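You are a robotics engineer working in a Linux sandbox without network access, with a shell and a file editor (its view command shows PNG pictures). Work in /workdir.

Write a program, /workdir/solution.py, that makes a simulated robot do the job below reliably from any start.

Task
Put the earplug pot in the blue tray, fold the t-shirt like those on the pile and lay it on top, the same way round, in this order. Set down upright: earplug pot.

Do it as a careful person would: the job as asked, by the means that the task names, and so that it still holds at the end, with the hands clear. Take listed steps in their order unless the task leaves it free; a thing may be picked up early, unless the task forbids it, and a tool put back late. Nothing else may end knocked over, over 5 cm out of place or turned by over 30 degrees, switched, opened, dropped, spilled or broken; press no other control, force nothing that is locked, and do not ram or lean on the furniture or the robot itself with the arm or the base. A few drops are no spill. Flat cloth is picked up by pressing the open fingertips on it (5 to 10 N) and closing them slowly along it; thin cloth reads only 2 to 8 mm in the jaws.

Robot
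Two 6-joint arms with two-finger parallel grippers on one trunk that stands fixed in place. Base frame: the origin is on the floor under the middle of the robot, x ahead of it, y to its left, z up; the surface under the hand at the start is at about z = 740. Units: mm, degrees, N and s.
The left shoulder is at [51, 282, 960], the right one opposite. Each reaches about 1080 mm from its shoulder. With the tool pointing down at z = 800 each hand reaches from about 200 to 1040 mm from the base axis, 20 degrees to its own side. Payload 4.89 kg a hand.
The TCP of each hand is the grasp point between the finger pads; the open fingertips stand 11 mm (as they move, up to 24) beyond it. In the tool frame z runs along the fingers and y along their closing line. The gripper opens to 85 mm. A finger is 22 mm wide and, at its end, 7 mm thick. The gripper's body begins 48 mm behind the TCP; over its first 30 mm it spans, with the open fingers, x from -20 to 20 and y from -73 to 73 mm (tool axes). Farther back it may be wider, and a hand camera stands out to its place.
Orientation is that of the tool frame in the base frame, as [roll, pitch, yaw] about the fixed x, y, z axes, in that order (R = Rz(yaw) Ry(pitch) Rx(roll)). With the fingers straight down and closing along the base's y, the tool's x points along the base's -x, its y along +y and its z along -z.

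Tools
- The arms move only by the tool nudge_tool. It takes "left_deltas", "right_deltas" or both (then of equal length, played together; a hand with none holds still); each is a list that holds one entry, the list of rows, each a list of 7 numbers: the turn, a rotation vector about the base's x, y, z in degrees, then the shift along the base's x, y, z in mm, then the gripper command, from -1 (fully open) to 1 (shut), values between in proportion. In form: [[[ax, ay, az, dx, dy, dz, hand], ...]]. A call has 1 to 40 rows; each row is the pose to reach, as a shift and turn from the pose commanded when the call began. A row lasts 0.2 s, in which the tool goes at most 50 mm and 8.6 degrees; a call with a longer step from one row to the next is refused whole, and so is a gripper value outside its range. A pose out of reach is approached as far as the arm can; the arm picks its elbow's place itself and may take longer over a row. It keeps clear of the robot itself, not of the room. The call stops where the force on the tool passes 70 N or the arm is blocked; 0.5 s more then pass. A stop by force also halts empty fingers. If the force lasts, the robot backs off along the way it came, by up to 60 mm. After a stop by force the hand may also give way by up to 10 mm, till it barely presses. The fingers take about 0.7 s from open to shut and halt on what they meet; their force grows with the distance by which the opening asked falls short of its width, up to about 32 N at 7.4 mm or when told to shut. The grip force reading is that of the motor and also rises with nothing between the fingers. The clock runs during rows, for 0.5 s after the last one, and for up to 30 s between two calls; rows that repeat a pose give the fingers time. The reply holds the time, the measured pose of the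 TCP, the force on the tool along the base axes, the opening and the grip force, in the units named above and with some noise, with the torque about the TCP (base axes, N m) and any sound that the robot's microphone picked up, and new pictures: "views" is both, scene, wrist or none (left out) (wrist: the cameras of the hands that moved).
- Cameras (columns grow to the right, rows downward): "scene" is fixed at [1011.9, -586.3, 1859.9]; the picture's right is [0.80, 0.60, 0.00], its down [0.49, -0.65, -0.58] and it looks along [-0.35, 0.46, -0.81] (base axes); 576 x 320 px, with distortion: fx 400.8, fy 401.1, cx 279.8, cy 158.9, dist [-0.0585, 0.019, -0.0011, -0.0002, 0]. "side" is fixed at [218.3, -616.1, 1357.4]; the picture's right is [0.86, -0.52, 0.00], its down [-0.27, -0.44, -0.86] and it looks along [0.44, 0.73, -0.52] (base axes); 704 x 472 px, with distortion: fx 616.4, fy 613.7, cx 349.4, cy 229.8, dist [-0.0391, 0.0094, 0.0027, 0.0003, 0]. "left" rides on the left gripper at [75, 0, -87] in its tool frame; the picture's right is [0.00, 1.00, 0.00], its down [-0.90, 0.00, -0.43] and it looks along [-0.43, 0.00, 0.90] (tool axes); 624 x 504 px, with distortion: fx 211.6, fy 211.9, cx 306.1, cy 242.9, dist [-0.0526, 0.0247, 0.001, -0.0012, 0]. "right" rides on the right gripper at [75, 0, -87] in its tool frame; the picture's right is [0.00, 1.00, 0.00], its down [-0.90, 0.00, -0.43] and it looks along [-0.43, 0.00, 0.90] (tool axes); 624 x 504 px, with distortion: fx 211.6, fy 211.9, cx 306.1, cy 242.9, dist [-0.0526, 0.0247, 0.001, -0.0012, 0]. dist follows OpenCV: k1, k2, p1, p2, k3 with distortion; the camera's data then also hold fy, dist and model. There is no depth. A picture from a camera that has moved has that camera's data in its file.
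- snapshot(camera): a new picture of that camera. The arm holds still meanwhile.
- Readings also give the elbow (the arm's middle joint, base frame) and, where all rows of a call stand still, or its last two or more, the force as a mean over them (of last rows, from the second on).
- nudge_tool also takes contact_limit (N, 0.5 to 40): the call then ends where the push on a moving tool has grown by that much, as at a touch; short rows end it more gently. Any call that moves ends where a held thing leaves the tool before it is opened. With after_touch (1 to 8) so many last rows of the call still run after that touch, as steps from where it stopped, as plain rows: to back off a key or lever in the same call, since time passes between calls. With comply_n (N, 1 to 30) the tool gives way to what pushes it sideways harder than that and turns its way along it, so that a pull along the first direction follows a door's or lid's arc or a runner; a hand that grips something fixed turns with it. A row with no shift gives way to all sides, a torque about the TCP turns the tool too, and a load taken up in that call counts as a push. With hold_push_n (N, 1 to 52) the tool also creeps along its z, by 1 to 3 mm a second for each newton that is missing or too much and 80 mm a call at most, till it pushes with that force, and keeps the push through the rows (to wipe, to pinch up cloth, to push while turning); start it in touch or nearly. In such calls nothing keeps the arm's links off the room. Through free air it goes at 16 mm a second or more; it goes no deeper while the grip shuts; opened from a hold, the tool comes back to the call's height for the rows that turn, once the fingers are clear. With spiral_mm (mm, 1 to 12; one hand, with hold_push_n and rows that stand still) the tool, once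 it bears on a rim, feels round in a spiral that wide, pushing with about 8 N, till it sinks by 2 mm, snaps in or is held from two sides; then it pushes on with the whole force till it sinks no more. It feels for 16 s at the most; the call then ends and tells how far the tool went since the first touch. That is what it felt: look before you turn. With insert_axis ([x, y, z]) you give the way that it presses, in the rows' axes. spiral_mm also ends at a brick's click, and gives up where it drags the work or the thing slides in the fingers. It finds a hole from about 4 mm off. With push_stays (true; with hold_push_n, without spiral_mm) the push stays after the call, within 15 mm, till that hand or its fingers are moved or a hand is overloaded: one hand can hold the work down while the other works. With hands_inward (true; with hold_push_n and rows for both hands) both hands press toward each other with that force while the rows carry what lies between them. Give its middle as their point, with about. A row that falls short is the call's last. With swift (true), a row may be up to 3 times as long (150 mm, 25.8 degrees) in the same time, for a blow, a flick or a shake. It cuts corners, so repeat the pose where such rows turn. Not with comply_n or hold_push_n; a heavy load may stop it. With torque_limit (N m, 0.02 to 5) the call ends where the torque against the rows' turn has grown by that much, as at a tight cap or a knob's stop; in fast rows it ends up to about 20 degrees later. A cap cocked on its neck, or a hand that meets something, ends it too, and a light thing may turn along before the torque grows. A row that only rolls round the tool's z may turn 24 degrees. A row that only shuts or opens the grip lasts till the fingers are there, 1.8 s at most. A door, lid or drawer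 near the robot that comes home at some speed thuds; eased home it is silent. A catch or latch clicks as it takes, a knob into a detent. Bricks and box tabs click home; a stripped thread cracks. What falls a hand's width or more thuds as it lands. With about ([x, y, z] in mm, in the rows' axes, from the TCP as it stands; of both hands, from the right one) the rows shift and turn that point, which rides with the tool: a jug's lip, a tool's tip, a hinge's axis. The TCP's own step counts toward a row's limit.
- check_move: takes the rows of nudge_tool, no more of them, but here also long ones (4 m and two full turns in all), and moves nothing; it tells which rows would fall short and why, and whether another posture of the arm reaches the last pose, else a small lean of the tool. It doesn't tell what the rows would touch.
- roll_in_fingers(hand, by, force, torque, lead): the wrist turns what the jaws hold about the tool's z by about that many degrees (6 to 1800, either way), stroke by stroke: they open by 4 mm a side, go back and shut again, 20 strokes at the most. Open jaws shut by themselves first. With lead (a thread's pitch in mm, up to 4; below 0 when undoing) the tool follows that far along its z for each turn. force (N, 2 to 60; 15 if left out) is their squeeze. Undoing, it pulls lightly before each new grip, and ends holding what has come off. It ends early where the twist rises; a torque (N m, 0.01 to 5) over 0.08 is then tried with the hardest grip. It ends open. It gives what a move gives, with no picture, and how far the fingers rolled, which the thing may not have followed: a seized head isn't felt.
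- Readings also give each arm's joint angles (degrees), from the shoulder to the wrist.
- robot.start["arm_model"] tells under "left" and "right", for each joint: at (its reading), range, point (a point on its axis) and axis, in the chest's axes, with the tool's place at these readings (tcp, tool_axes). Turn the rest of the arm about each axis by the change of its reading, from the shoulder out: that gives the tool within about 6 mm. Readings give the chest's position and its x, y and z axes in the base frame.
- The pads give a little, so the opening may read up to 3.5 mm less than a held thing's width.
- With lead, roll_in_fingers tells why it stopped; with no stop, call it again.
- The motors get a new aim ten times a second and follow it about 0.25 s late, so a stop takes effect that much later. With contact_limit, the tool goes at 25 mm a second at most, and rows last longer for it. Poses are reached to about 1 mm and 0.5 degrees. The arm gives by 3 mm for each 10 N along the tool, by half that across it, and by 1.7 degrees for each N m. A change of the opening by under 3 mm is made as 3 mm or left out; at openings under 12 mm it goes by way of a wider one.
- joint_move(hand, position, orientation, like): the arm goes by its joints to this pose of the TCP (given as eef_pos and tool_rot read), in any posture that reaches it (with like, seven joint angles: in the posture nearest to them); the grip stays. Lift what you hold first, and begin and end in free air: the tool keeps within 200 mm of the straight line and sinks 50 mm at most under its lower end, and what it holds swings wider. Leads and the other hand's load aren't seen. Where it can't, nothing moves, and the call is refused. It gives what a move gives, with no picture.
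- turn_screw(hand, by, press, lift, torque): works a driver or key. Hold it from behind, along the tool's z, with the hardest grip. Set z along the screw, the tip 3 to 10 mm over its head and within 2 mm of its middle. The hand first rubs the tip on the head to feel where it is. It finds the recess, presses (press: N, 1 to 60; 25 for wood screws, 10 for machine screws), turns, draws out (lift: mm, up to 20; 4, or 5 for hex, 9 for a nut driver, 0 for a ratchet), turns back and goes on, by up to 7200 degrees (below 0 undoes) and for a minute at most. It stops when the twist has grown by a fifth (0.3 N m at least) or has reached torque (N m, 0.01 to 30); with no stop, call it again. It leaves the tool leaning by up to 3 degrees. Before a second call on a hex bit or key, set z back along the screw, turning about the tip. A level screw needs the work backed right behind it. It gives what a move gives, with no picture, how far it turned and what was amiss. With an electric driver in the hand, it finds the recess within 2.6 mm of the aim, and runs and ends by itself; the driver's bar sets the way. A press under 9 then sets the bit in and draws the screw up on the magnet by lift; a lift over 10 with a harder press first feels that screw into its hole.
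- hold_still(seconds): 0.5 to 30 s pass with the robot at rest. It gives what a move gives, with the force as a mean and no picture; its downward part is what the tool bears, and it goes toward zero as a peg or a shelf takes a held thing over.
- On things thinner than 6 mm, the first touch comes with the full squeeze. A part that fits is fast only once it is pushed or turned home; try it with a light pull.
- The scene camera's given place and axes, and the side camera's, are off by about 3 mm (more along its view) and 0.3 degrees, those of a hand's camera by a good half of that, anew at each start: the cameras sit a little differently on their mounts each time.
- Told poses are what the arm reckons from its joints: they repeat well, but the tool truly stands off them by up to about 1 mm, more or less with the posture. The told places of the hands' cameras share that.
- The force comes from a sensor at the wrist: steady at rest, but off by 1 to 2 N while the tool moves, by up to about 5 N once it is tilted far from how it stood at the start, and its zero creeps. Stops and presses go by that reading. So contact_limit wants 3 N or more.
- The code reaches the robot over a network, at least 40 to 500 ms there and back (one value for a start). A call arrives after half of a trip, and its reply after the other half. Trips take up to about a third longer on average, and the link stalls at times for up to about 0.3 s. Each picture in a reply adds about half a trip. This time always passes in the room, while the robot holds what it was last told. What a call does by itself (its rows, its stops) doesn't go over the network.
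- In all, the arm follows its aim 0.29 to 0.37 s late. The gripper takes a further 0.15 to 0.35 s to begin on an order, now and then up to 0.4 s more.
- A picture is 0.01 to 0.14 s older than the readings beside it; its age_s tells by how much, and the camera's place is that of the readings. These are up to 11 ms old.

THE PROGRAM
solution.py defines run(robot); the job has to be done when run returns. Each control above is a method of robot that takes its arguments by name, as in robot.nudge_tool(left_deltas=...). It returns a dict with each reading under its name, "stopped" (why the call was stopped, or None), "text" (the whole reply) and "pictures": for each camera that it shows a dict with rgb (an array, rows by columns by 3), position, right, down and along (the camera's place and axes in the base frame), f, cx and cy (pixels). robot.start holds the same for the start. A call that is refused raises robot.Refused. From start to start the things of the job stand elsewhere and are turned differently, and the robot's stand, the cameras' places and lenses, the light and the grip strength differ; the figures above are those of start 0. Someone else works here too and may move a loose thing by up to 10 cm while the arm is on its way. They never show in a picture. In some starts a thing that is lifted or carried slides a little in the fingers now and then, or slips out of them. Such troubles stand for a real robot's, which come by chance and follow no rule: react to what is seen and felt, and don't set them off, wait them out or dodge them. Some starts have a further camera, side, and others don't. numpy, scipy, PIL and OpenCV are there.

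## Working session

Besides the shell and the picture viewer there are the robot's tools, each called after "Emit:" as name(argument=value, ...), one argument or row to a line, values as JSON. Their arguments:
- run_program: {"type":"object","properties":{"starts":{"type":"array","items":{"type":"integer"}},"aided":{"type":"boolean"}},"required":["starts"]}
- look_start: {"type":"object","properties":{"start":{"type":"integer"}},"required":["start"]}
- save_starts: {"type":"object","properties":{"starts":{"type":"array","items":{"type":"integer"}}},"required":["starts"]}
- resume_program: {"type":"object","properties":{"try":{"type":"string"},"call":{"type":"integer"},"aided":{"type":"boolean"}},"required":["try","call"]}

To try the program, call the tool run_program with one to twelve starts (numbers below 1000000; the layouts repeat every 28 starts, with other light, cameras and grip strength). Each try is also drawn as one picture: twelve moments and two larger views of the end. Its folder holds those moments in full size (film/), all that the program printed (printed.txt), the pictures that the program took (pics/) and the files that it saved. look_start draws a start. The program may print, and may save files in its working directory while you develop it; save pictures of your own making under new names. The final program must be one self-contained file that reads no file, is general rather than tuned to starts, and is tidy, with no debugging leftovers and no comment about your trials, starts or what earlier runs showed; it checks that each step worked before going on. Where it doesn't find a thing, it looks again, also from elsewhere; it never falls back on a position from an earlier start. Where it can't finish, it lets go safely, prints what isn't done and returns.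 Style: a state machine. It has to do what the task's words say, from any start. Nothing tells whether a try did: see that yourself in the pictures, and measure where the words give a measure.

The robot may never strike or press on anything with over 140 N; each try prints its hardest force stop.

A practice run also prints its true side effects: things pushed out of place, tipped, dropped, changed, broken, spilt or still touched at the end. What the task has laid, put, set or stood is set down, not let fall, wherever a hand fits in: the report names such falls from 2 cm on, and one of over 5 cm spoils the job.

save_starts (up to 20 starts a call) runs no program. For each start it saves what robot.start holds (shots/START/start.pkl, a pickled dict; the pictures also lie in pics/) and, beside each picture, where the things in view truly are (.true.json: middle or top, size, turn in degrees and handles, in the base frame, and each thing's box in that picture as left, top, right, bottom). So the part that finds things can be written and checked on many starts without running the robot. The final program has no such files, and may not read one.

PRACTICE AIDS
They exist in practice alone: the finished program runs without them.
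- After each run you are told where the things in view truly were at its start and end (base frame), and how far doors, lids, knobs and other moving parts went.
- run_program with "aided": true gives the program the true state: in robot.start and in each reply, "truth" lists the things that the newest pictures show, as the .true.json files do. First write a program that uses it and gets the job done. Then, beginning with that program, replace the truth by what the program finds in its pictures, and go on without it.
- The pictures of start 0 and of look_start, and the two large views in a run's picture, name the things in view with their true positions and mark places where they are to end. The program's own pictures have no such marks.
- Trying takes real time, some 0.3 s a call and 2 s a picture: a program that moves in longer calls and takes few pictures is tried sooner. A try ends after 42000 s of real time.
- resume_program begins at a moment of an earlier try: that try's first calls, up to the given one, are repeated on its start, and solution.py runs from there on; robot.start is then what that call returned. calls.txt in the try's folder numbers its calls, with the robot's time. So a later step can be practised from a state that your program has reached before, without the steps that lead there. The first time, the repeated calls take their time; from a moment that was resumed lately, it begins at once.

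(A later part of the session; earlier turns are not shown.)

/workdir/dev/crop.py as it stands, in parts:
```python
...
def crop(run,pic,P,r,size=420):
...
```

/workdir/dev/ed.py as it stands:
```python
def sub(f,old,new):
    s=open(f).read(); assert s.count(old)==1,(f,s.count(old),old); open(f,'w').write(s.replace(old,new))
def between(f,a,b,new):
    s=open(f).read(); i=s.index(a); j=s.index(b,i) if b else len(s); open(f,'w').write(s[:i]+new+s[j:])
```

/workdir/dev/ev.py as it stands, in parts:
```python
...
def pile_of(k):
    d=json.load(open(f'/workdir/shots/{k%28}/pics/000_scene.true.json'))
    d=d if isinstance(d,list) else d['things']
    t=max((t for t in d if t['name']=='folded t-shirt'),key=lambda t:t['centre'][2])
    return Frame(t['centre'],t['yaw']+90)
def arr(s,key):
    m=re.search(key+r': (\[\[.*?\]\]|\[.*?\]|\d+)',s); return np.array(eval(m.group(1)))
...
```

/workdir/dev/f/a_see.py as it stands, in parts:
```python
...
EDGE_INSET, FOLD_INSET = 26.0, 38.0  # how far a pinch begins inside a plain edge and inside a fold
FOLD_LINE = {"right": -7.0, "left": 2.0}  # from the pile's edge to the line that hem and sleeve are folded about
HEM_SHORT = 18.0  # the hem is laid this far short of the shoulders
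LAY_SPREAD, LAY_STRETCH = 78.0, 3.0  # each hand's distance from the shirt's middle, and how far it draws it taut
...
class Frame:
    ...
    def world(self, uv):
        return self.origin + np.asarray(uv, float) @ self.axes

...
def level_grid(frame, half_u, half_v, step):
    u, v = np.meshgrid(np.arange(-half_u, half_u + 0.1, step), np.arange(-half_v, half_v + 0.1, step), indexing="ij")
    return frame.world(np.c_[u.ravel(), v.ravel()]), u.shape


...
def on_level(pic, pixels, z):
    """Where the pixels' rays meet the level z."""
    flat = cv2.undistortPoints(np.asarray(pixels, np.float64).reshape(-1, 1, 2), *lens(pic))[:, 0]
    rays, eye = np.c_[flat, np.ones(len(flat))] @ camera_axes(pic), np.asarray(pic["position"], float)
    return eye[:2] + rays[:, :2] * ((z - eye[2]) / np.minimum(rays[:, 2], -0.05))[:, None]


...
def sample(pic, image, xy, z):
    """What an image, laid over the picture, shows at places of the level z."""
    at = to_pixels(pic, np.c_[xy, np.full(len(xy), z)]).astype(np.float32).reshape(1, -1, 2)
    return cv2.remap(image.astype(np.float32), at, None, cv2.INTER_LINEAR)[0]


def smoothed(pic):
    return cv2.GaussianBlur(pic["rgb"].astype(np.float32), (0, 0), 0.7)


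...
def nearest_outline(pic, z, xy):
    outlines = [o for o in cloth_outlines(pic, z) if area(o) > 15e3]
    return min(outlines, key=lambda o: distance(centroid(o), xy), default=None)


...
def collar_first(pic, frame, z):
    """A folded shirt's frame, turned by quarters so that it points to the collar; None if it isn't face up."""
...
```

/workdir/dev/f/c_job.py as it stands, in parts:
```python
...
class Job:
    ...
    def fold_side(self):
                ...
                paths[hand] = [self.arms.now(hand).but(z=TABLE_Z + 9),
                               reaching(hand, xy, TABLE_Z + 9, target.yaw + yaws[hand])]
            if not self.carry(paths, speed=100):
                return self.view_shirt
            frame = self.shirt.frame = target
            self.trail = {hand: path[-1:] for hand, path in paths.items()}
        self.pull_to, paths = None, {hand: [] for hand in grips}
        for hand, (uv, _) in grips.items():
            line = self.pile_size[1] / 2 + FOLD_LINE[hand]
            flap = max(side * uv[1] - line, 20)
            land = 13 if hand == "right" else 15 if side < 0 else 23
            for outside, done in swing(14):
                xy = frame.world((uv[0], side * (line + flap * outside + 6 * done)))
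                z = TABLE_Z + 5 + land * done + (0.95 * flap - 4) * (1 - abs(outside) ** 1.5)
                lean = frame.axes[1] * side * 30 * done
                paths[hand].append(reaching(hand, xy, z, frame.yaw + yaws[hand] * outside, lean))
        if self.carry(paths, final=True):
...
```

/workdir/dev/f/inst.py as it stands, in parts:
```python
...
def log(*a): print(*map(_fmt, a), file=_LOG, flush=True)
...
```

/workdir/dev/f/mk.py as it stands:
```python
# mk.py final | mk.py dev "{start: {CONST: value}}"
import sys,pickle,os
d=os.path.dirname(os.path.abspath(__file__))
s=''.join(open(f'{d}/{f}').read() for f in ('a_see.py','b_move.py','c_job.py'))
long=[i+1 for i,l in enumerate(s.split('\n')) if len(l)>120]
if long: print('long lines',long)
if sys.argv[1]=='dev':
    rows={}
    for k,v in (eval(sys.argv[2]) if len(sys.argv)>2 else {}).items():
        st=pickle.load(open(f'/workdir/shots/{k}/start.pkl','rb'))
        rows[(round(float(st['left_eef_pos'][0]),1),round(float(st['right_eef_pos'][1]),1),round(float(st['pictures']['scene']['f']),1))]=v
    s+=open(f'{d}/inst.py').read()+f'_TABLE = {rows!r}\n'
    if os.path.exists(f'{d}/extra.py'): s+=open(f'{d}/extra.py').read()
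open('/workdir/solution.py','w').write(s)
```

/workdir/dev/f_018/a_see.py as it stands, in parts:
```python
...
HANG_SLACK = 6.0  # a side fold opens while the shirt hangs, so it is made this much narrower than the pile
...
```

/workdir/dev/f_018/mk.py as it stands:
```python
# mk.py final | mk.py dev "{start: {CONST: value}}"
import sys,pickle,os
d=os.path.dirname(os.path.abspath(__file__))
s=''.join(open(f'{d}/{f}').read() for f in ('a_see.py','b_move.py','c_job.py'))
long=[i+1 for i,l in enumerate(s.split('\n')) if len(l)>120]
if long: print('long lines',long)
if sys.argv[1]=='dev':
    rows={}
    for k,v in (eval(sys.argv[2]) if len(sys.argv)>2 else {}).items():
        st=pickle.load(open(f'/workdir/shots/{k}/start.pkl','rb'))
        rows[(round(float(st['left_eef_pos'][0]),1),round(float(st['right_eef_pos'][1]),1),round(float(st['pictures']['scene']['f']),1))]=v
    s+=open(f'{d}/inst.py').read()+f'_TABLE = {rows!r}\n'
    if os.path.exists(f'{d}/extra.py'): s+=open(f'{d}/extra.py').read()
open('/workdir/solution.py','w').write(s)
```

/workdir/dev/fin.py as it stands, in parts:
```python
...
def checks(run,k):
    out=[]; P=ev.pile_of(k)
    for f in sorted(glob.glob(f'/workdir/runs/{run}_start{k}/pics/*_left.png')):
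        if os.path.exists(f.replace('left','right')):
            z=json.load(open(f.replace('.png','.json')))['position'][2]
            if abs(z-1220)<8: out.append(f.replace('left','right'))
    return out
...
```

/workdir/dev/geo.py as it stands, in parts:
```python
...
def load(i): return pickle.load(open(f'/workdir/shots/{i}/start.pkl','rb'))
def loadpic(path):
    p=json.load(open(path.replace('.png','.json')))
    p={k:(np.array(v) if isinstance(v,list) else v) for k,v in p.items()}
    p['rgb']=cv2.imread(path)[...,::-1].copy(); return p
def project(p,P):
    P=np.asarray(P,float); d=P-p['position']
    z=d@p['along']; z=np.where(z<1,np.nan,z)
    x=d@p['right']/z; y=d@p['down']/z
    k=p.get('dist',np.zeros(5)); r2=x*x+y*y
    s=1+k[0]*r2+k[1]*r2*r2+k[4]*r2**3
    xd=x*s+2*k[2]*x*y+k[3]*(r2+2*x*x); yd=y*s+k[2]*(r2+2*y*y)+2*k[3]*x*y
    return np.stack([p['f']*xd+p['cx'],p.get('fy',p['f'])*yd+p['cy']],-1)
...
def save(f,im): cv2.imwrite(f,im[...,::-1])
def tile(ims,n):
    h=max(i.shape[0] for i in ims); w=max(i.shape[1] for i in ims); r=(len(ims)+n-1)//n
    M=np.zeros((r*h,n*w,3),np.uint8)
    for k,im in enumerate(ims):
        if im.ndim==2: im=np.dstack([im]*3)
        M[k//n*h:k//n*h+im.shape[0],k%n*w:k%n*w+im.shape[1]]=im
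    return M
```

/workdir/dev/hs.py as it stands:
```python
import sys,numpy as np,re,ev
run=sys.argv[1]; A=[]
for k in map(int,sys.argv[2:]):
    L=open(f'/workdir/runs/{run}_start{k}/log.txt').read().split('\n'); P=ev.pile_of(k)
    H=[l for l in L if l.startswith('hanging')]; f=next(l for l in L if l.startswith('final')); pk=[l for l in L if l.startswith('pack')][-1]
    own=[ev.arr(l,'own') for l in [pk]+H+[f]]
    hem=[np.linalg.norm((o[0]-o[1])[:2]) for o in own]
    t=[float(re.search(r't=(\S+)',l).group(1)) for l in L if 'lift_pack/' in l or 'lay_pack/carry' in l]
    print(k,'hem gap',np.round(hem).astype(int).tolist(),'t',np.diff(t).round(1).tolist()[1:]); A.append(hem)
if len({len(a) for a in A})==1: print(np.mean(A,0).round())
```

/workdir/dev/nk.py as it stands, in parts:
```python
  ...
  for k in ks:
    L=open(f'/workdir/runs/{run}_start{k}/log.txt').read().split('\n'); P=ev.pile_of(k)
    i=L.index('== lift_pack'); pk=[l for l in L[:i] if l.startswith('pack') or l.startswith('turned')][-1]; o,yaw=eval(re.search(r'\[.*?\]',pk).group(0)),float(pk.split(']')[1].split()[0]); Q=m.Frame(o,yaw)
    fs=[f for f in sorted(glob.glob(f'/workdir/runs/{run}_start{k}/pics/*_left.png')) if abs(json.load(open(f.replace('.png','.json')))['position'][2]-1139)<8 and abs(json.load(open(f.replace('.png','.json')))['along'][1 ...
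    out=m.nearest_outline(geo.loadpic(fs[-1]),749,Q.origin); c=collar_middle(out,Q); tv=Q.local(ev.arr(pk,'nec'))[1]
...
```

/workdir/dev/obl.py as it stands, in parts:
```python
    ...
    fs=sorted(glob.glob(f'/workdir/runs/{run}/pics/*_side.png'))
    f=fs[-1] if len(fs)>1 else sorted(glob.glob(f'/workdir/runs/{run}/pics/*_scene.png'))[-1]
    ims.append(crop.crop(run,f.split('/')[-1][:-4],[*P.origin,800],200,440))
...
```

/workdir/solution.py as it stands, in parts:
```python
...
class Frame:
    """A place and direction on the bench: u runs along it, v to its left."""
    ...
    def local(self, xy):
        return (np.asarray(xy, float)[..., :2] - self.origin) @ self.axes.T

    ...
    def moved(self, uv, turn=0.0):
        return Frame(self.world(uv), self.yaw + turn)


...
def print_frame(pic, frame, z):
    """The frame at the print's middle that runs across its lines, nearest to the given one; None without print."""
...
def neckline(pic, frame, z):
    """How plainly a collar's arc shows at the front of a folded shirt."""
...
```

View /workdir/dev/o.png

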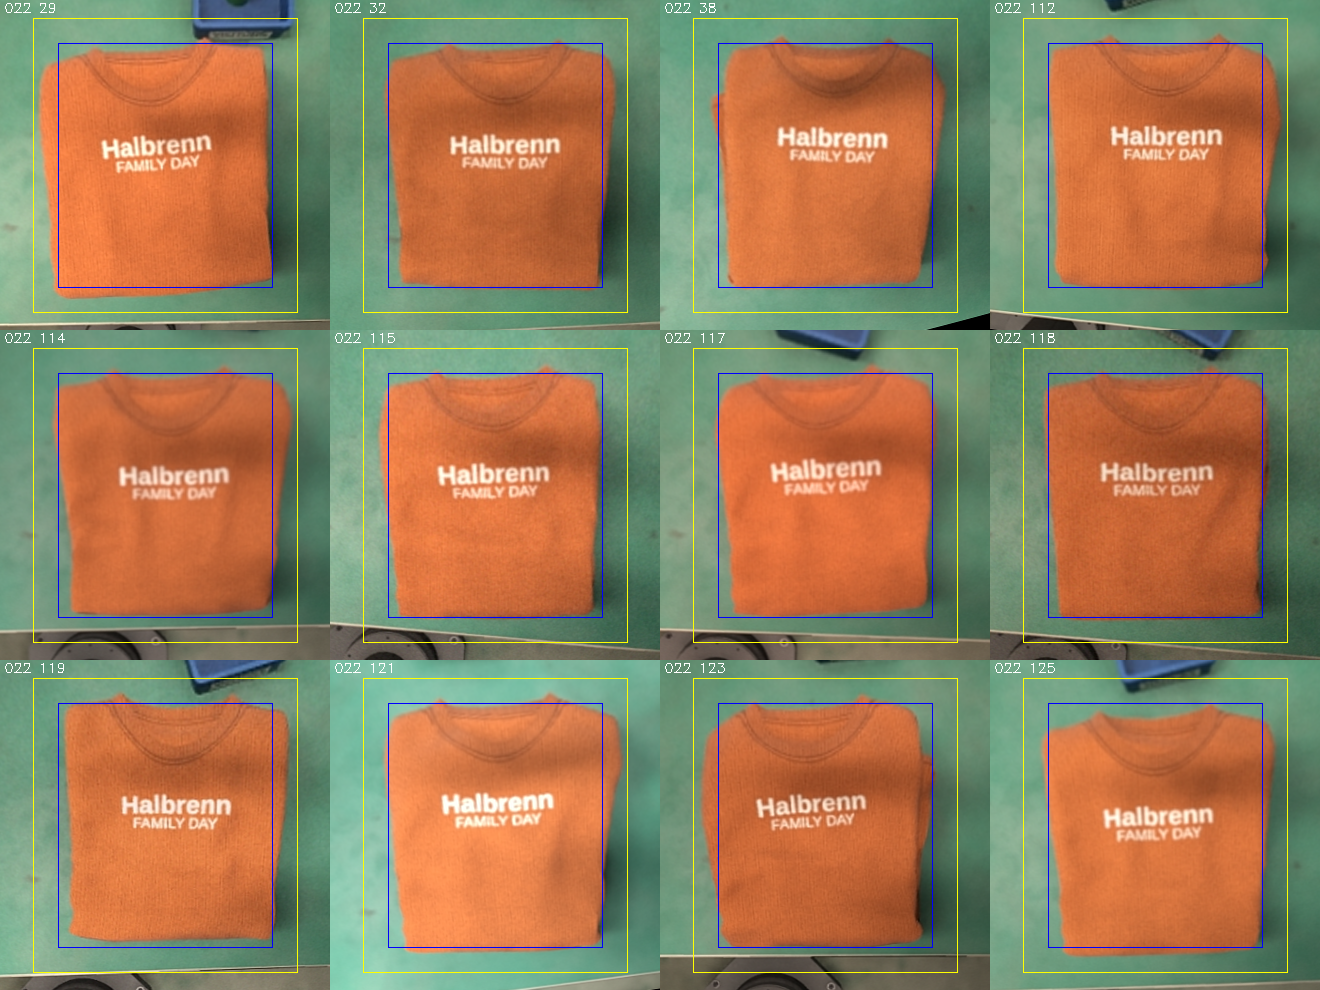

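```bash
cd /workdir/dev; python f/mk.py final; cat > nk2.py <<'E'
import sys,glob,re,os,importlib.util
from geo import *
import ev,fin
sp=importlib.util.spec_from_file_location('m','/workdir/solution.py'); m=importlib.util.module_from_spec(sp); sp.loader.exec_module(m)
def cases():
    for d in sorted(glob.glob('/workdir/runs/0[012]*_start*')):
        run,k=os.path.basename(d).split('_start'); k=int(k)
        if int(run)<14 or int(run) in (19,20) or k%28>13: continue
        P=ev.pile_of(k); P=m.Frame(P.origin,P.yaw)
        if os.path.exists(d+'/pics/002_right.png'): yield 'pile',run,k,loadpic(d+'/pics/002_right.png'),P,795
        c=fin.checks(run,k)
        if c and int(run)>=17: yield 'laid',run,k,loadpic(c[0]),P,817
if __name__=='__main__':
    R={'pile':[],'laid':[]}
    for kind,run,k,p,P,z in cases():
        s=[m.neckline(p,P.moved((0,0),a),z) for a in (0,180)]; pf=m.print_frame(p,P,z)
        R[kind].append((round(s[0]-s[1],3),round(s[0],3),round(s[1],3),run,k,None if pf is None else round(P.local(pf.origin)[0])))
    for kind,r in R.items():
        r.sort(); print(kind,len(r),'median',np.median([x[0] for x in r])); [print('  ',x) for x in r[:8]]
        print('  print u',np.percentile([x[5] for x in r if x[5] is not None],[0,10,50,90,100]))
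E
python nk2.py
```

```text
pile 72 median 0.146
   (0.051, 0.066, 0.015, '016', 2, -7)
   (0.064, 0.081, 0.017, '022', 123, -7)
   (0.074, 0.085, 0.012, '015', 29, -13)
   (0.076, 0.088, 0.013, '018', 61, -10)
   (0.076, 0.089, 0.013, '021', 29, -13)
   (0.076, 0.089, 0.013, '022', 29, -13)
   (0.077, 0.083, 0.006, '018', 87, -12)
   (0.082, 0.097, 0.015, '016', 29, -13)
  print u [-13. -12. -10.  -7.  -6.]
laid 36 median 0.0275
   (-0.038, 0.003, 0.041, '017', 33, 23)
   (0.003, 0.022, 0.02, '022', 117, 21)
   (0.004, 0.02, 0.015, '018', 87, 4)
   (0.005, 0.031, 0.027, '017', 62, -6)
   (0.008, 0.021, 0.013, '022', 123, 16)
   (0.009, 0.022, 0.013, '018', 86, 0)
   (0.01, 0.021, 0.011, '018', 95, 9)
   (0.011, 0.014, 0.003, '022', 29, 13)
  print u [-6.  4. 15. 20. 24.]
```

```bash
cd /workdir/dev; cat > nk3.py <<'E'
from nk2 import *
C=list(cases())
def seam(pic,frame,z,s1,s2,pc):
    xy,shape=m.level_grid(frame.moved((80,0)),34,66,2)
    red=np.log(m.sample(pic,pic['rgb'][...,0],xy,z)+10).reshape(shape)
    d=cv2.GaussianBlur(red,(0,0),s2)-cv2.GaussianBlur(red,(0,0),s1)
    return float(np.median(d[3:-3].max(0))) if pc==0 else float(np.percentile(d[3:-3,8:-8].max(0),pc))
def arc(pic,frame,z,ch):
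    u,radius,angle=np.meshgrid(np.arange(80,136,5.0),np.arange(40,92,2.0),np.radians(np.arange(-60,61,6.0)),indexing='ij')
    xy=frame.world(np.c_[(u-radius*np.cos(angle)).ravel(),(radius*np.sin(angle)).ravel()])
    red=np.log(m.sample(pic,pic['rgb'][...,ch],xy,z)+10).reshape(u.shape)
    step=red[:,3:]-red[:,:-3]
    step=np.maximum(np.maximum(step[:,:-2],step[:,1:-1]),step[:,2:])
    return float(np.percentile(step,25,axis=2).max())
F={'seam.8/2/0':lambda *a:seam(*a,.8,2,0),'seam1/2.5/25':lambda *a:seam(*a,1,2.5,25),'seam.8/1.6/25':lambda *a:seam(*a,.8,1.6,25),'seam1.2/3/40':lambda *a:seam(*a,1.2,3,40),'arc':lambda *a:arc(*a,0),'old':m.neckline}
for n,f in F.items():
    for kind in ('pile','laid'):
        r=sorted((round(f(p,P,z)/max(f(p,P.moved((0,0),180),z),1e-4),2),run,k) for kd,run,k,p,P,z in C if kd==kind and (run,k)!=('017',33))
        print(n,kind,r[:4],'median',np.median([x[0] for x in r]))
E
python nk3.py
```

```text
seam.8/2/0 pile [(2.0, '021', 36), (2.19, '016', 38), (2.19, '022', 38), (2.25, '016', 36)] median 2.6
seam.8/2/0 laid [(0.66, '018', 33), (0.69, '018', 95), (0.74, '018', 63), (0.81, '018', 84)] median 2.15
seam1/2.5/25 pile [(2.16, '016', 36), (2.19, '014', 32), (2.23, '016', 32), (2.23, '021', 32)] median 2.81
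seam1/2.5/25 laid [(0.6, '018', 95), (0.62, '018', 33), (0.77, '018', 63), (0.85, '018', 84)] median 2.72
seam.8/1.6/25 pile [(2.0, '014', 32), (2.0, '018', 95), (2.02, '016', 36), (2.02, '021', 37)] median 2.34
seam.8/1.6/25 laid [(0.71, '018', 95), (0.76, '018', 33), (0.86, '018', 84), (0.9, '018', 63)] median 2.17
seam1.2/3/40 pile [(2.58, '016', 36), (2.63, '016', 37), (2.68, '021', 36), (2.68, '021', 37)] median 3.24
seam1.2/3/40 laid [(0.57, '018', 33), (0.58, '018', 95), (0.61, '018', 63), (0.8, '018', 84)] median 2.79
arc pile [(4.75, '022', 115), (4.92, '022', 123), (5.1, '017', 62), (5.52, '018', 61)] median 7.73
arc laid [(1.04, '017', 62), (1.48, '022', 112), (1.5, '017', 58), (1.5, '018', 86)] median 2.36
old pile [(4.39, '016', 2), (4.71, '022', 123), (4.91, '021', 28), (5.02, '015', 28)] median 10.98
old laid [(1.15, '022', 117), (1.18, '017', 62), (1.27, '018', 87), (1.64, '022', 123)] median 4.62
```

```bash
cd /workdir/dev; cat > nk4.py <<'E'
from nk2 import *
C=list(cases())
def arc(pic,frame,z,s1,s2,pc,k):
    xy,shape=m.level_grid(frame,140,100,2)
    red=np.log(m.sample(pic,pic['rgb'][...,0],xy,z)+10).reshape(shape)
    d=cv2.GaussianBlur(red,(0,0),s2)-cv2.GaussianBlur(red,(0,0),s1)
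    d=cv2.dilate(d,np.ones((k,k),np.uint8))
    u,radius,angle=np.meshgrid(np.arange(90,131,4.0),np.arange(44,72,2.0),np.radians(np.arange(-66,67,6.0)),indexing='ij')
    a=d[np.round((u-radius*np.cos(angle)+140)/2).astype(int),np.round((radius*np.sin(angle)+100)/2).astype(int)]
    return float(np.percentile(a,pc,axis=2).max())
def old2(pic,frame,z,pc,k,r0=40,r1=92):
    u,radius,angle=np.meshgrid(np.arange(80,136,5.0),np.arange(r0,r1,2.0),np.radians(np.arange(-60,61,6.0)),indexing='ij')
    xy=frame.world(np.c_[(u-radius*np.cos(angle)).ravel(),(radius*np.sin(angle)).ravel()])
    red=np.log(m.sample(pic,m.smoothed(pic)[...,0],xy,z)+10).reshape(u.shape)
    bend=red[:,4:]+red[:,:-4]-2*red[:,2:-2]
    w=np.lib.stride_tricks.sliding_window_view(bend,k,axis=1).max(-1)
    return float(np.percentile(w,pc,axis=2).max())
F={}
for s1,s2,pc,k in ((.8,2,25,3),(1,2.5,25,3),(1.2,3,25,3),(1,2.5,15,3),(1,2.5,15,5)): F[f'arc{s1}/{s2}/{pc}/{k}']=lambda *a,q=(s1,s2,pc,k):arc(*a,*q)
for q in ((25,3),(25,4),(15,4),(25,5),(25,4,40,76)): F[f'bend{q}']=lambda *a,q=q:old2(*a,*q)
for n,f in F.items():
    for kind in ('pile','laid'):
        r=sorted((round(f(p,P,z)/max(f(p,P.moved((0,0),180),z),1e-4),2),run,k) for kd,run,k,p,P,z in C if kd==kind and (run,k)!=('017',33))
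        print(n,kind,r[:4],'median',np.median([x[0] for x in r]))
E
python nk4.py
```

```text
arc0.8/2/25/3 pile [(2.33, '014', 29), (2.48, '021', 29), (2.48, '022', 29), (2.71, '015', 29)] median 6.07
arc0.8/2/25/3 laid [(1.26, '017', 60), (1.36, '022', 29), (1.51, '018', 88), (1.54, '017', 59)] median 2.8
arc1/2.5/25/3 pile [(4.58, '014', 29), (4.85, '021', 29), (4.85, '022', 29), (4.87, '015', 29)] median 7.75
arc1/2.5/25/3 laid [(1.36, '017', 60), (1.51, '017', 56), (1.63, '022', 29), (1.66, '017', 58)] median 3.48
arc1.2/3/25/3 pile [(6.75, '014', 32), (7.04, '016', 29), (7.07, '021', 35), (7.09, '014', 29)] median 9.49
arc1.2/3/25/3 laid [(1.42, '018', 84), (1.46, '017', 60), (1.52, '017', 56), (1.55, '022', 29)] median 3.76
arc1/2.5/15/3 pile [(4.93, '014', 29), (5.32, '015', 28), (5.42, '021', 29), (5.42, '022', 29)] median 9.88
arc1/2.5/15/3 laid [(1.23, '017', 56), (1.24, '022', 29), (1.31, '017', 60), (1.32, '017', 58)] median 3.77
arc1/2.5/15/5 pile [(4.6, '015', 32), (4.63, '017', 66), (4.64, '016', 29), (4.74, '016', 32)] median 5.71
arc1/2.5/15/5 laid [(1.29, '017', 60), (1.3, '018', 84), (1.41, '018', 87), (1.5, '018', 88)] median 2.99
bend(25, 3) pile [(4.08, '021', 38), (4.2, '016', 2), (4.54, '016', 38), (4.54, '022', 38)] median 6.71
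bend(25, 3) laid [(1.07, '017', 56), (1.07, '017', 59), (1.14, '022', 123), (1.16, '018', 87)] median 2.49
bend(25, 4) pile [(4.18, '021', 38), (4.26, '017', 40), (4.42, '022', 115), (4.54, '017', 65)] median 5.92
bend(25, 4) laid [(1.01, '017', 59), (1.06, '017', 56), (1.11, '022', 123), (1.33, '017', 60)] median 2.55
bend(15, 4) pile [(4.66, '017', 40), (5.27, '021', 36), (5.32, '014', 37), (5.33, '021', 37)] median 7.16
bend(15, 4) laid [(1.08, '022', 123), (1.09, '017', 56), (1.22, '022', 32), (1.29, '017', 59)] median 2.5
bend(25, 5) pile [(4.17, '014', 37), (4.2, '021', 36), (4.24, '021', 38), (4.28, '016', 36)] median 5.28
bend(25, 5) laid [(0.98, '017', 56), (1.06, '018', 87), (1.24, '022', 123), (1.29, '017', 59)] median 2.56
bend(25, 4, 40, 76) pile [(4.26, '017', 40), (4.42, '022', 115), (4.64, '017', 66), (4.88, '017', 65)] median 6.51
bend(25, 4, 40, 76) laid [(0.96, '017', 56), (1.07, '022', 123), (1.24, '017', 60), (1.27, '018', 63)] median 2.55
```

```bash
cd /workdir/dev; cat > nk5.py <<'E'
from nk2 import *
C=list(cases())
def arc(pic,frame,z,s1,s2,pc,k,amax=66,r1=72):
    xy,shape=m.level_grid(frame,140,100,2)
    red=np.log(m.sample(pic,pic['rgb'][...,0],xy,z)+10).reshape(shape)
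    d=cv2.GaussianBlur(red,(0,0),s2)-cv2.GaussianBlur(red,(0,0),s1)
    d=cv2.dilate(d,np.ones((k,k),np.uint8))
    u,v,radius,angle=np.meshgrid(np.arange(90,135,4.0),np.arange(-20,21,4.0),np.arange(44,r1,4.0),np.radians(np.arange(-amax,amax+1,6.0)),indexing='ij')
    a=d[np.round((u-radius*np.cos(angle)+140)/2).astype(int),np.round((v+radius*np.sin(angle)+100)/2).astype(int)]
    return float(np.percentile(a,pc,axis=3).max())
F={}
for q in ((1,2.5,25,3),(1.2,3,25,3),(1.2,3,15,3),(1.2,3,25,1),(1,2.5,25,1),(1.2,3,25,3,54),(1.2,3,10,3,54),(1,2.5,10,3,54)): F[f'{q}']=lambda *a,q=q:arc(*a,*q)
for n,f in F.items():
    for kind in ('pile','laid'):
        r=sorted((round(f(p,P,z)/max(f(p,P.moved((0,0),180),z),1e-4),2),run,k) for kd,run,k,p,P,z in C if kd==kind and (run,k)!=('017',33))
        print(n,kind,r[:4],'median',np.median([x[0] for x in r]))
E
python nk5.py
```

```text
(1, 2.5, 25, 3) pile [(4.65, '022', 123), (4.86, '014', 32), (4.95, '014', 28), (4.95, '016', 28)] median 5.97
(1, 2.5, 25, 3) laid [(1.61, '018', 63), (2.49, '018', 84), (2.69, '018', 86), (2.76, '017', 62)] median 3.84
(1.2, 3, 25, 3) pile [(5.09, '014', 28), (5.09, '016', 28), (5.42, '021', 38), (5.45, '022', 32)] median 6.52
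(1.2, 3, 25, 3) laid [(1.7, '018', 63), (2.34, '018', 84), (2.34, '018', 86), (2.38, '018', 95)] median 4.49
(1.2, 3, 15, 3) pile [(6.35, '014', 28), (6.35, '016', 28), (6.47, '018', 95), (6.95, '017', 65)] median 9.39
(1.2, 3, 15, 3) laid [(2.56, '018', 84), (2.75, '017', 62), (3.24, '017', 58), (3.41, '018', 85)] median 5.55
(1.2, 3, 25, 1) pile [(12.31, '022', 123), (12.91, '022', 32), (13.3, '018', 88), (13.99, '014', 28)] median 34.51
(1.2, 3, 25, 1) laid [(4.1, '017', 60), (4.23, '018', 88), (5.79, '018', 85), (5.84, '018', 33)] median 10.57
(1, 2.5, 25, 1) pile [(14.77, '018', 88), (15.47, '016', 32), (15.47, '021', 32), (15.81, '022', 32)] median 33.94
(1, 2.5, 25, 1) laid [(3.25, '017', 60), (4.38, '017', 56), (5.43, '018', 86), (5.65, '018', 88)] median 13.29
(1.2, 3, 25, 3, 54) pile [(4.56, '022', 123), (5.08, '017', 40), (5.09, '014', 28), (5.09, '016', 28)] median 6.48
(1.2, 3, 25, 3, 54) laid [(1.15, '018', 84), (1.38, '018', 86), (1.44, '018', 63), (1.71, '018', 87)] median 3.91
(1.2, 3, 10, 3, 54) pile [(6.32, '016', 38), (6.32, '022', 38), (7.06, '021', 38), (7.79, '018', 95)] median 10.66
(1.2, 3, 10, 3, 54) laid [(1.89, '018', 63), (3.24, '018', 88), (3.35, '017', 60), (3.35, '017', 62)] median 6.41
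(1, 2.5, 10, 3, 54) pile [(5.73, '016', 38), (5.73, '022', 38), (6.9, '021', 38), (7.21, '014', 32)] median 8.85
(1, 2.5, 10, 3, 54) laid [(2.51, '018', 63), (2.93, '018', 88), (3.17, '017', 58), (3.37, '022', 123)] median 5.51
```

```bash
cd /workdir/dev; python - <<'E'
from ed import *
between('f/a_see.py','def neckline(','def collar_first(','''def neckline(pic, frame, z):
    """How plainly a collar's dark arc shows at the front of a folded shirt."""
    xy, shape = level_grid(frame, 140, 100, 2)
    red = np.log(sample(pic, pic["rgb"][..., 0], xy, z) + 10).reshape(shape)
    dark = cv2.GaussianBlur(red, (0, 0), 3) - cv2.GaussianBlur(red, (0, 0), 1.2)
    u, v, radius, angle = np.meshgrid(np.arange(90, 135, 4), np.arange(-20, 21, 4), np.arange(44, 72, 4),
                                      np.radians(np.arange(-66, 67, 6)), indexing="ij")
    cells = np.array([140 + u - radius * np.cos(angle), 100 + v + radius * np.sin(angle)]) / 2
    return float(np.percentile(dark[tuple(cells.round().astype(int))], 25, axis=3).max())


''')
E
python f/mk.py final; python nk2.py | head -14
cat > sf.py <<'E'
# sf.py out RUN k.. : top views after the second side fold, the half fold and the turn
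import sys,glob,re
from geo import *
import vis
rows=[]
for k in sys.argv[3:]:
    d=f'/workdir/runs/{sys.argv[2]}_start{k}'; L=open(d+'/log.txt').read()
    x,y,a=map(float,re.findall(r'side 1 \[(\S+), (\S+)\] (\S+)',L)[-1]); F=vis.Frame((x,y),a)
    fs=sorted(glob.glob(d+'/pics/*_left.png')); z=lambda f:json.load(open(f.replace('.png','.json')))['position'][2]
    hi=[f for f in fs if abs(z(f)-1260)<8][-1]; lo=[f for f in fs if abs(z(f)-1140)<8 and f>hi]
    def top(f,F,zz):
        p=loadpic(f); g=np.arange(-150,150,1.0); U,V=np.meshgrid(-g,-g,indexing='ij')
        uv=np.nan_to_num(project(p,np.dstack([F.world(np.stack([U,V],-1)),np.full(U.shape,zz)])),nan=-10).astype(np.float32)
        im=cv2.remap(p['rgb'],uv[...,0],uv[...,1],cv2.INTER_CUBIC)
        for c in (50,250): cv2.line(im,(c,0),(c,299),(0,0,255),1)
        cv2.putText(im,k,(4,12),0,.45,(255,255,255),1); return im
    pk=[vis.Frame((float(a),float(b)),float(c)) for a,b,c in re.findall(r'\npack \[(\S+), (\S+)\] (\S+)',L)]
    rows.append([top(hi,F.moved((370,0)),745),top(lo[0],pk[0],750),top(lo[-1],pk[-1],750)])
save(sys.argv[1],tile([r[i] for i in range(3) for r in rows],len(rows)))
E
python sf.py o.png 022 38 123 121 118 32
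```

```text
pile 72 median 0.051
   (0.044, 0.047, 0.003, '018', 61, -10)
   (0.045, 0.047, 0.002, '017', 62, -13)
   (0.047, 0.048, 0.002, '021', 38, -8)
   (0.047, 0.049, 0.001, '016', 91, -10)
   (0.047, 0.05, 0.003, '014', 32, -10)
   (0.047, 0.051, 0.004, '018', 88, -10)
   (0.048, 0.047, -0.0, '017', 56, -11)
   (0.048, 0.048, 0.001, '017', 58, -9)
  print u [-13. -12. -10.  -7.  -6.]
laid 36 median 0.019
   (0.006, 0.007, 0.001, '017', 56, 10)
   (0.007, 0.005, -0.003, '017', 33, 23)
   (0.009, 0.012, 0.003, '017', 60, 18)
```

View /workdir/dev/o.png

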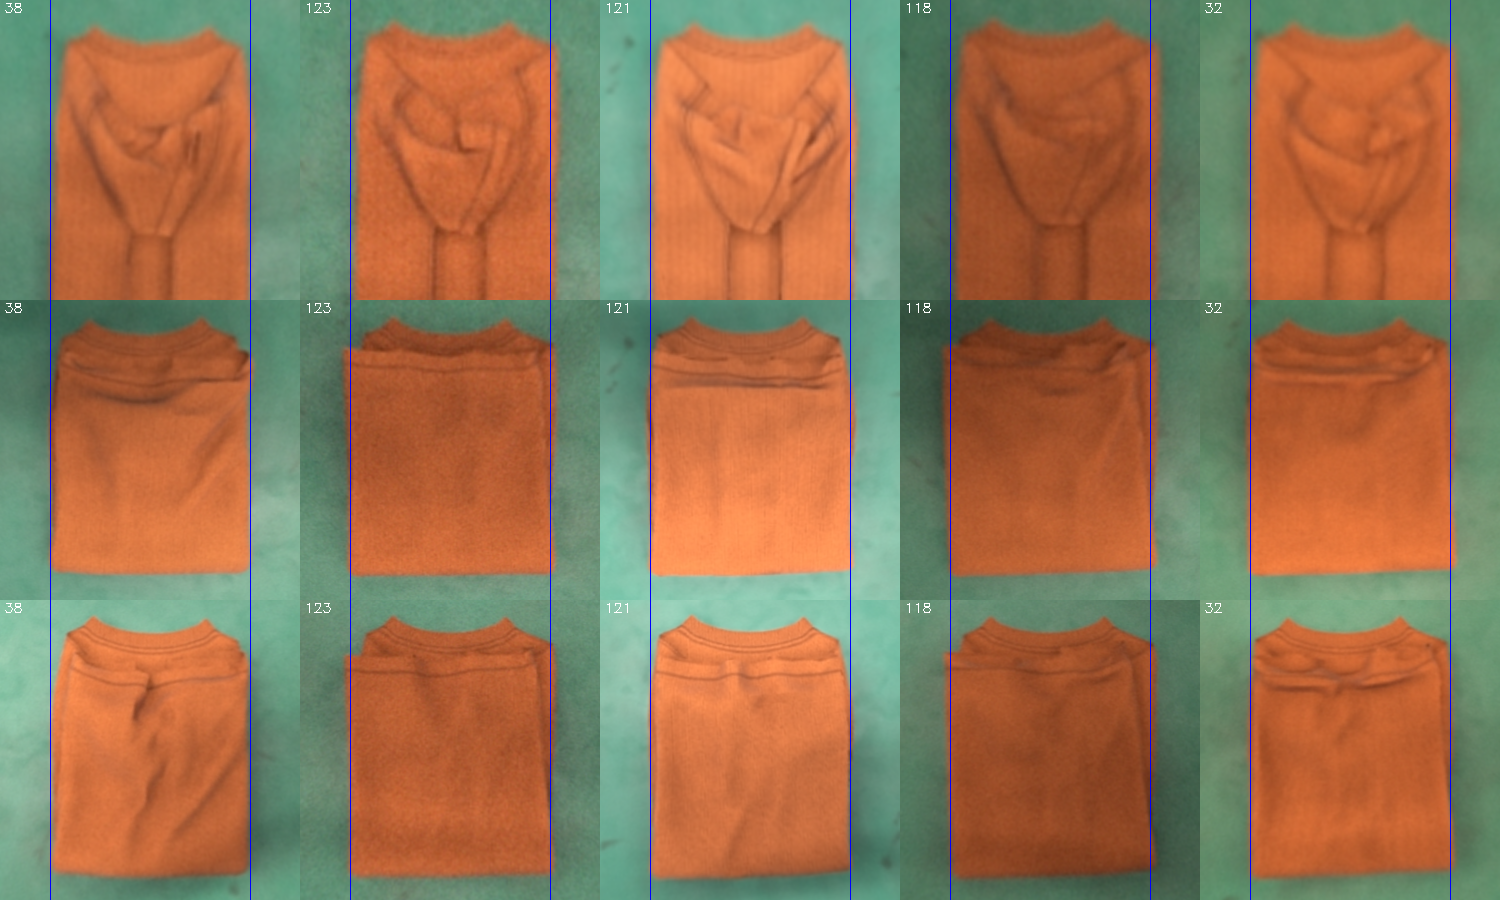

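```bash
cd /workdir/dev; cat > wd.py <<'E'
from nk2 import *
for run in sys.argv[1:]:
  A=[]
  for d in sorted(glob.glob(f'/workdir/runs/{run}_start*')):
    k=int(d.split('start')[1]); P=ev.pile_of(k); P=m.Frame(P.origin,P.yaw); c=fin.checks(run,k)
    if not c or (run,k)==('017',33): continue
    p=loadpic(c[0]); o=m.nearest_outline(p,810,P.origin); u,v=P.local(o).T
    pf=m.print_frame(p,P,822); pv=P.local(pf.origin)[1]
    L=open(d+'/log.txt').read(); e=eval(re.findall(r'\nside 1 .*?(\{-1[^}]*\})',L)[-1])
    z=(u>50)&(u<100); w=np.ptp(v[z])
    A.append((e[-1][2],e[1][2],v[z].max()-pv,pv-v[z].min(),w,np.ptp(v[u<-85]),v.max(),v.min(),u.max(),u.min(),pv)); 
    if run==sys.argv[-1]: print(k,np.round(A[-1]).astype(int))
  print(run,'first second | left right(of print) width foldw | vmax vmin umax umin printv\n  mean',np.mean(A,0).round(1),'\n  sd',np.std(A,0).round(1))
E
python wd.py 017 018 022
```

```text
017 first second | left right(of print) width foldw | vmax vmin umax umin printv
  mean [ 105.1   94.4  115.2  114.9  230.   205.4  109.6 -120.5  126.5 -130.1
   -5.6] 
  sd [2.8 2.4 5.8 5.3 4.5 1.8 6.1 5.1 3.  8.9 8.1]
018 first second | left right(of print) width foldw | vmax vmin umax umin printv
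  mean [ 106.4   94.5  116.5  115.7  232.2  205.7  115.  -118.   128.5 -132.3
   -1.9] 
  sd [2.3 3.4 3.5 3.8 5.1 2.7 6.  7.2 3.4 4.2 5.4]
112 [ 109  102  116  119  235  216  108 -127  132 -125   -8]
114 [ 105   97  120  122  242  204  114 -128  130 -122   -6]
115 [ 105   96  111  114  225  201  118 -107  131 -124    7]
117 [ 103   97  107  116  224  200  112 -112  133 -123    4]
118 [ 108   94  110  117  227  206  113 -114  130 -126    3]
119 [  97  103  110  116  227  209  102 -125  133 -117   -9]
121 [ 104   99  112  128  240  203  112 -128  133 -129    0]
123 [ 108   94  108  128  236  206  126 -111  131 -123   17]
125 [ 104   95  114  121  235  204  115 -120  123 -132    0]
29 [ 115   96  113  119  232  225  128 -108  130 -134   15]
32 [ 107  100  119  114  233  204  112 -121  126 -126   -7]
38 [ 101   95  121  116  236  198  115 -121  129 -124   -5]
022 first second | left right(of print) width foldw | vmax vmin umax umin printv
  mean [ 105.4   97.4  113.4  119.2  232.6  206.3  114.5 -118.5  130.1 -125.5
    1. ] 
  sd [4.3 2.8 4.3 4.6 5.7 7.1 6.7 7.5 2.9 4.3 8.3]
```

```bash
cd /workdir/dev; python hs.py 022 29 32 38 112 114 115 118 119 121 123 125; grep -h "^full" ../runs/022_start114/log.txt; python - <<'E'
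import json
d=json.load(open('/workdir/shots/2/pics/000_scene.true.json')); d=d if isinstance(d,list) else d['things']
for t in d:
    if 'shirt' in t['name']: print(t)
E
cat > hg.py <<'E'
import sys,glob,re
from geo import *
import ev,crop
ims=[]
for k in map(int,sys.argv[3:]):
    run=f'{sys.argv[2]}_start{k}'; L=open(f'/workdir/runs/{run}/log.txt').read().split('\n')
    H=[ev.arr(l,'cen') for l in L if l.startswith('hanging')]
    fs=sorted(glob.glob(f'/workdir/runs/{run}/pics/*_scene.png'))
    n=next(i for i in range(len(fs)-1,0,-1) if i<len(fs)-1 and __import__('os').path.exists(fs[i].replace('scene','left')))
    for f,c in zip((fs[n-1],fs[n]),H): ims.append(crop.crop(run,f.split('/')[-1][:-4],c,230,380))
save(sys.argv[1],tile(ims,4))
E
python hg.py o.png 022 114 121 115 117
```

```text
29 hem gap [68, 118, 143, 158, 160] t [2.7, 4.5, 4.1]
32 hem gap [100, 83, 106, 108, 109] t [2.7, 4.7, 4.5]
38 hem gap [45, 99, 123, 133, 135] t [3.1, 6.3, 5.1]
112 hem gap [71, 99, 121, 128, 129] t [2.8, 4.6, 4.4]
114 hem gap [81, 104, 132, 161, 161] t [2.8, 4.7, 4.2]
115 hem gap [44, 89, 100, 118, 117] t [2.7, 4.6, 4.2]
118 hem gap [69, 85, 99, 117, 117] t [3.0, 5.1, 5.1]
119 hem gap [59, 78, 99, 112, 112] t [2.8, 4.6, 4.1]
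121 hem gap [36, 68, 96, 118, 119] t [2.7, 4.7, 4.5]
123 hem gap [69, 96, 121, 134, 132] t [2.7, 4.5, 4.2]
125 hem gap [79, 90, 110, 127, 127] t [2.8, 4.7, 4.3]
[ 66.  92. 114. 129. 129.]
full ({name: small t-shirt, centre: (508.0, -255.0, 813.0), corners: ((622.0, -368.0, 805.0), (617.0, -141.0, 818.0), (397.0, -154.0, 826.0), (393.0, -343.0, 811.0)), top_z: 834.0, own_corners: ((613.0, -183.0, 807.0), (609.0, -344.0, 806.0), (575.0, -226.0, 807.0), (562.0, -287.0, 815.0)), lies_open: 0.30, neck: (633.0, -253.0, 801.0)})
{'name': 'small t-shirt', 'centre': [638.0, 222.0, 742.0], 'corners': [[764.0, -53.0, 743.0], [765.0, 496.0, 743.0], [379.0, 405.0, 742.0], [378.0, 40.0, 742.0]], 'top_z': 747.0, 'own_corners': [[378.0, 40.0, 742.0], [379.0, 405.0, 742.0], [765.0, 496.0, 743.0], [764.0, -53.0, 743.0]], 'lies_open': 1.0, 'neck': [862.0, 221.0, 742.0], 'box': [203, 177, 456, 328]}
{'name': 'folded t-shirt', 'centre': [511.0, -250.0, 792.0], 'size': [215.0, 244.0, 21.0], 'yaw': -91.0, 'tilt': 0, 'foot_top_z': [781.0, 802.0], 'box': [209, 89, 301, 157]}
{'name': 'folded t-shirt', 'centre': [516.0, -244.0, 771.0], 'size': [215.0, 244.0, 21.0], 'yaw': -90.0, 'tilt': 0, 'foot_top_z': [759.0, 783.0], 'box': [210, 123, 302, 164]}
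{'name': 'folded t-shirt', 'centre': [510.0, -253.0, 750.0], 'size': [215.0, 244.0, 21.0], 'yaw': -92.0, 'tilt': 0, 'foot_top_z': [738.0, 762.0], 'box': [215, 133, 302, 166]}
```

View /workdir/dev/o.png

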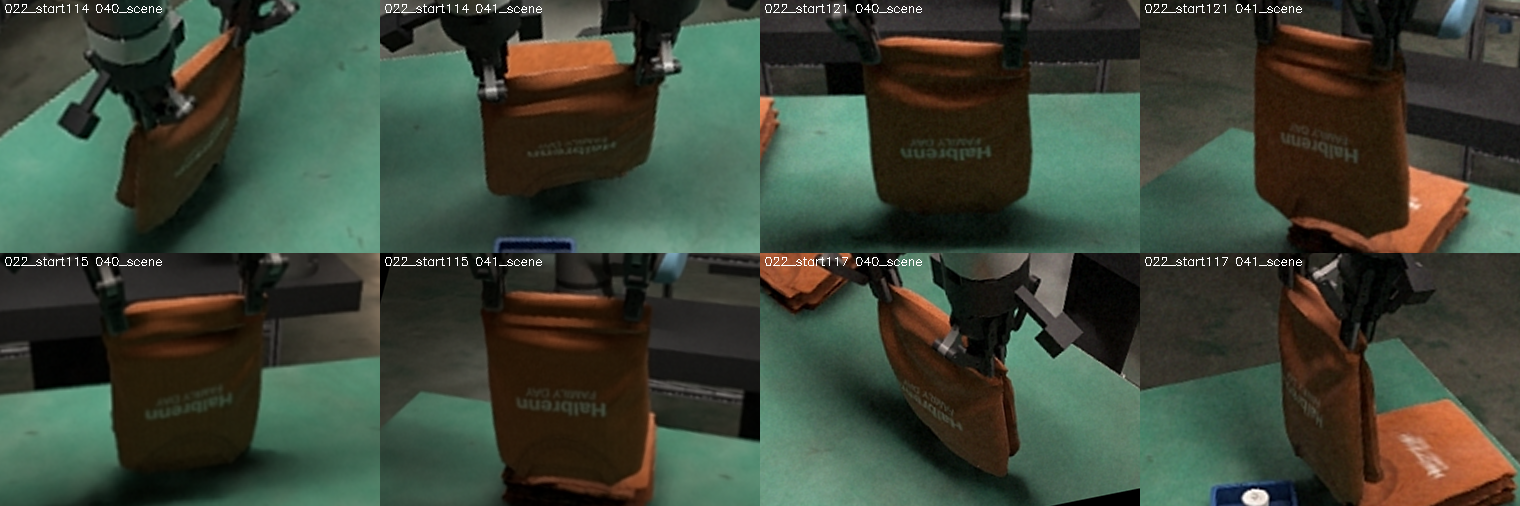

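```bash
cd /workdir/dev; python - <<'E'
from ed import *
sub('f/a_see.py','''FOLD_LINE = {"right": -7.0, "left": 2.0}  # from the pile's edge to the line that hem and sleeve are folded about
''','''HANG_SLACK = 10.0  # a side fold opens while the shirt hangs, so it is made this much narrower than the pile
SLEEVE_SLACK = {-1: 6.0, 1: 13.0}  # the cuff is folded about a line this much farther out; the second lies higher
''')
sub('f/c_job.py','''line = self.pile_size[1] / 2 + FOLD_LINE[hand]''','''line = self.pile_size[1] / 2 - HANG_SLACK + (SLEEVE_SLACK[side] if hand == "left" else 0)''')
E
ls ../shots | tr '\n' ' '; python f/mk.py final; for s in 1 2 3; do python sim2.py $s $s | tail -2; done;  python f/mk.py dev "{**{k:dict(HANG_SLACK=10.5) for k in (67,58,65,66,56,62)},**{k:dict(HANG_SLACK=14) for k in (95,86,93,94,84,90)}}"
```

```text
0 1 10 11 12 13 2 28 29 3 30 31 32 33 34 35 36 37 38 39 4 40 41 5 56 57 58 59 6 60 61 62 63 64 65 66 67 68 69 7 8 84 85 86 87 88 89 9 90 91 92 93 94 95 1 hem [439. 338.] 1 pile [ 521. -149.] -3 Done.
2 hem [413. 356.] 3 pile [ 576. -210.] -3 Done.
3 hem [474. 295.] 2 pile [ 619. -262.] 2 Done.
```

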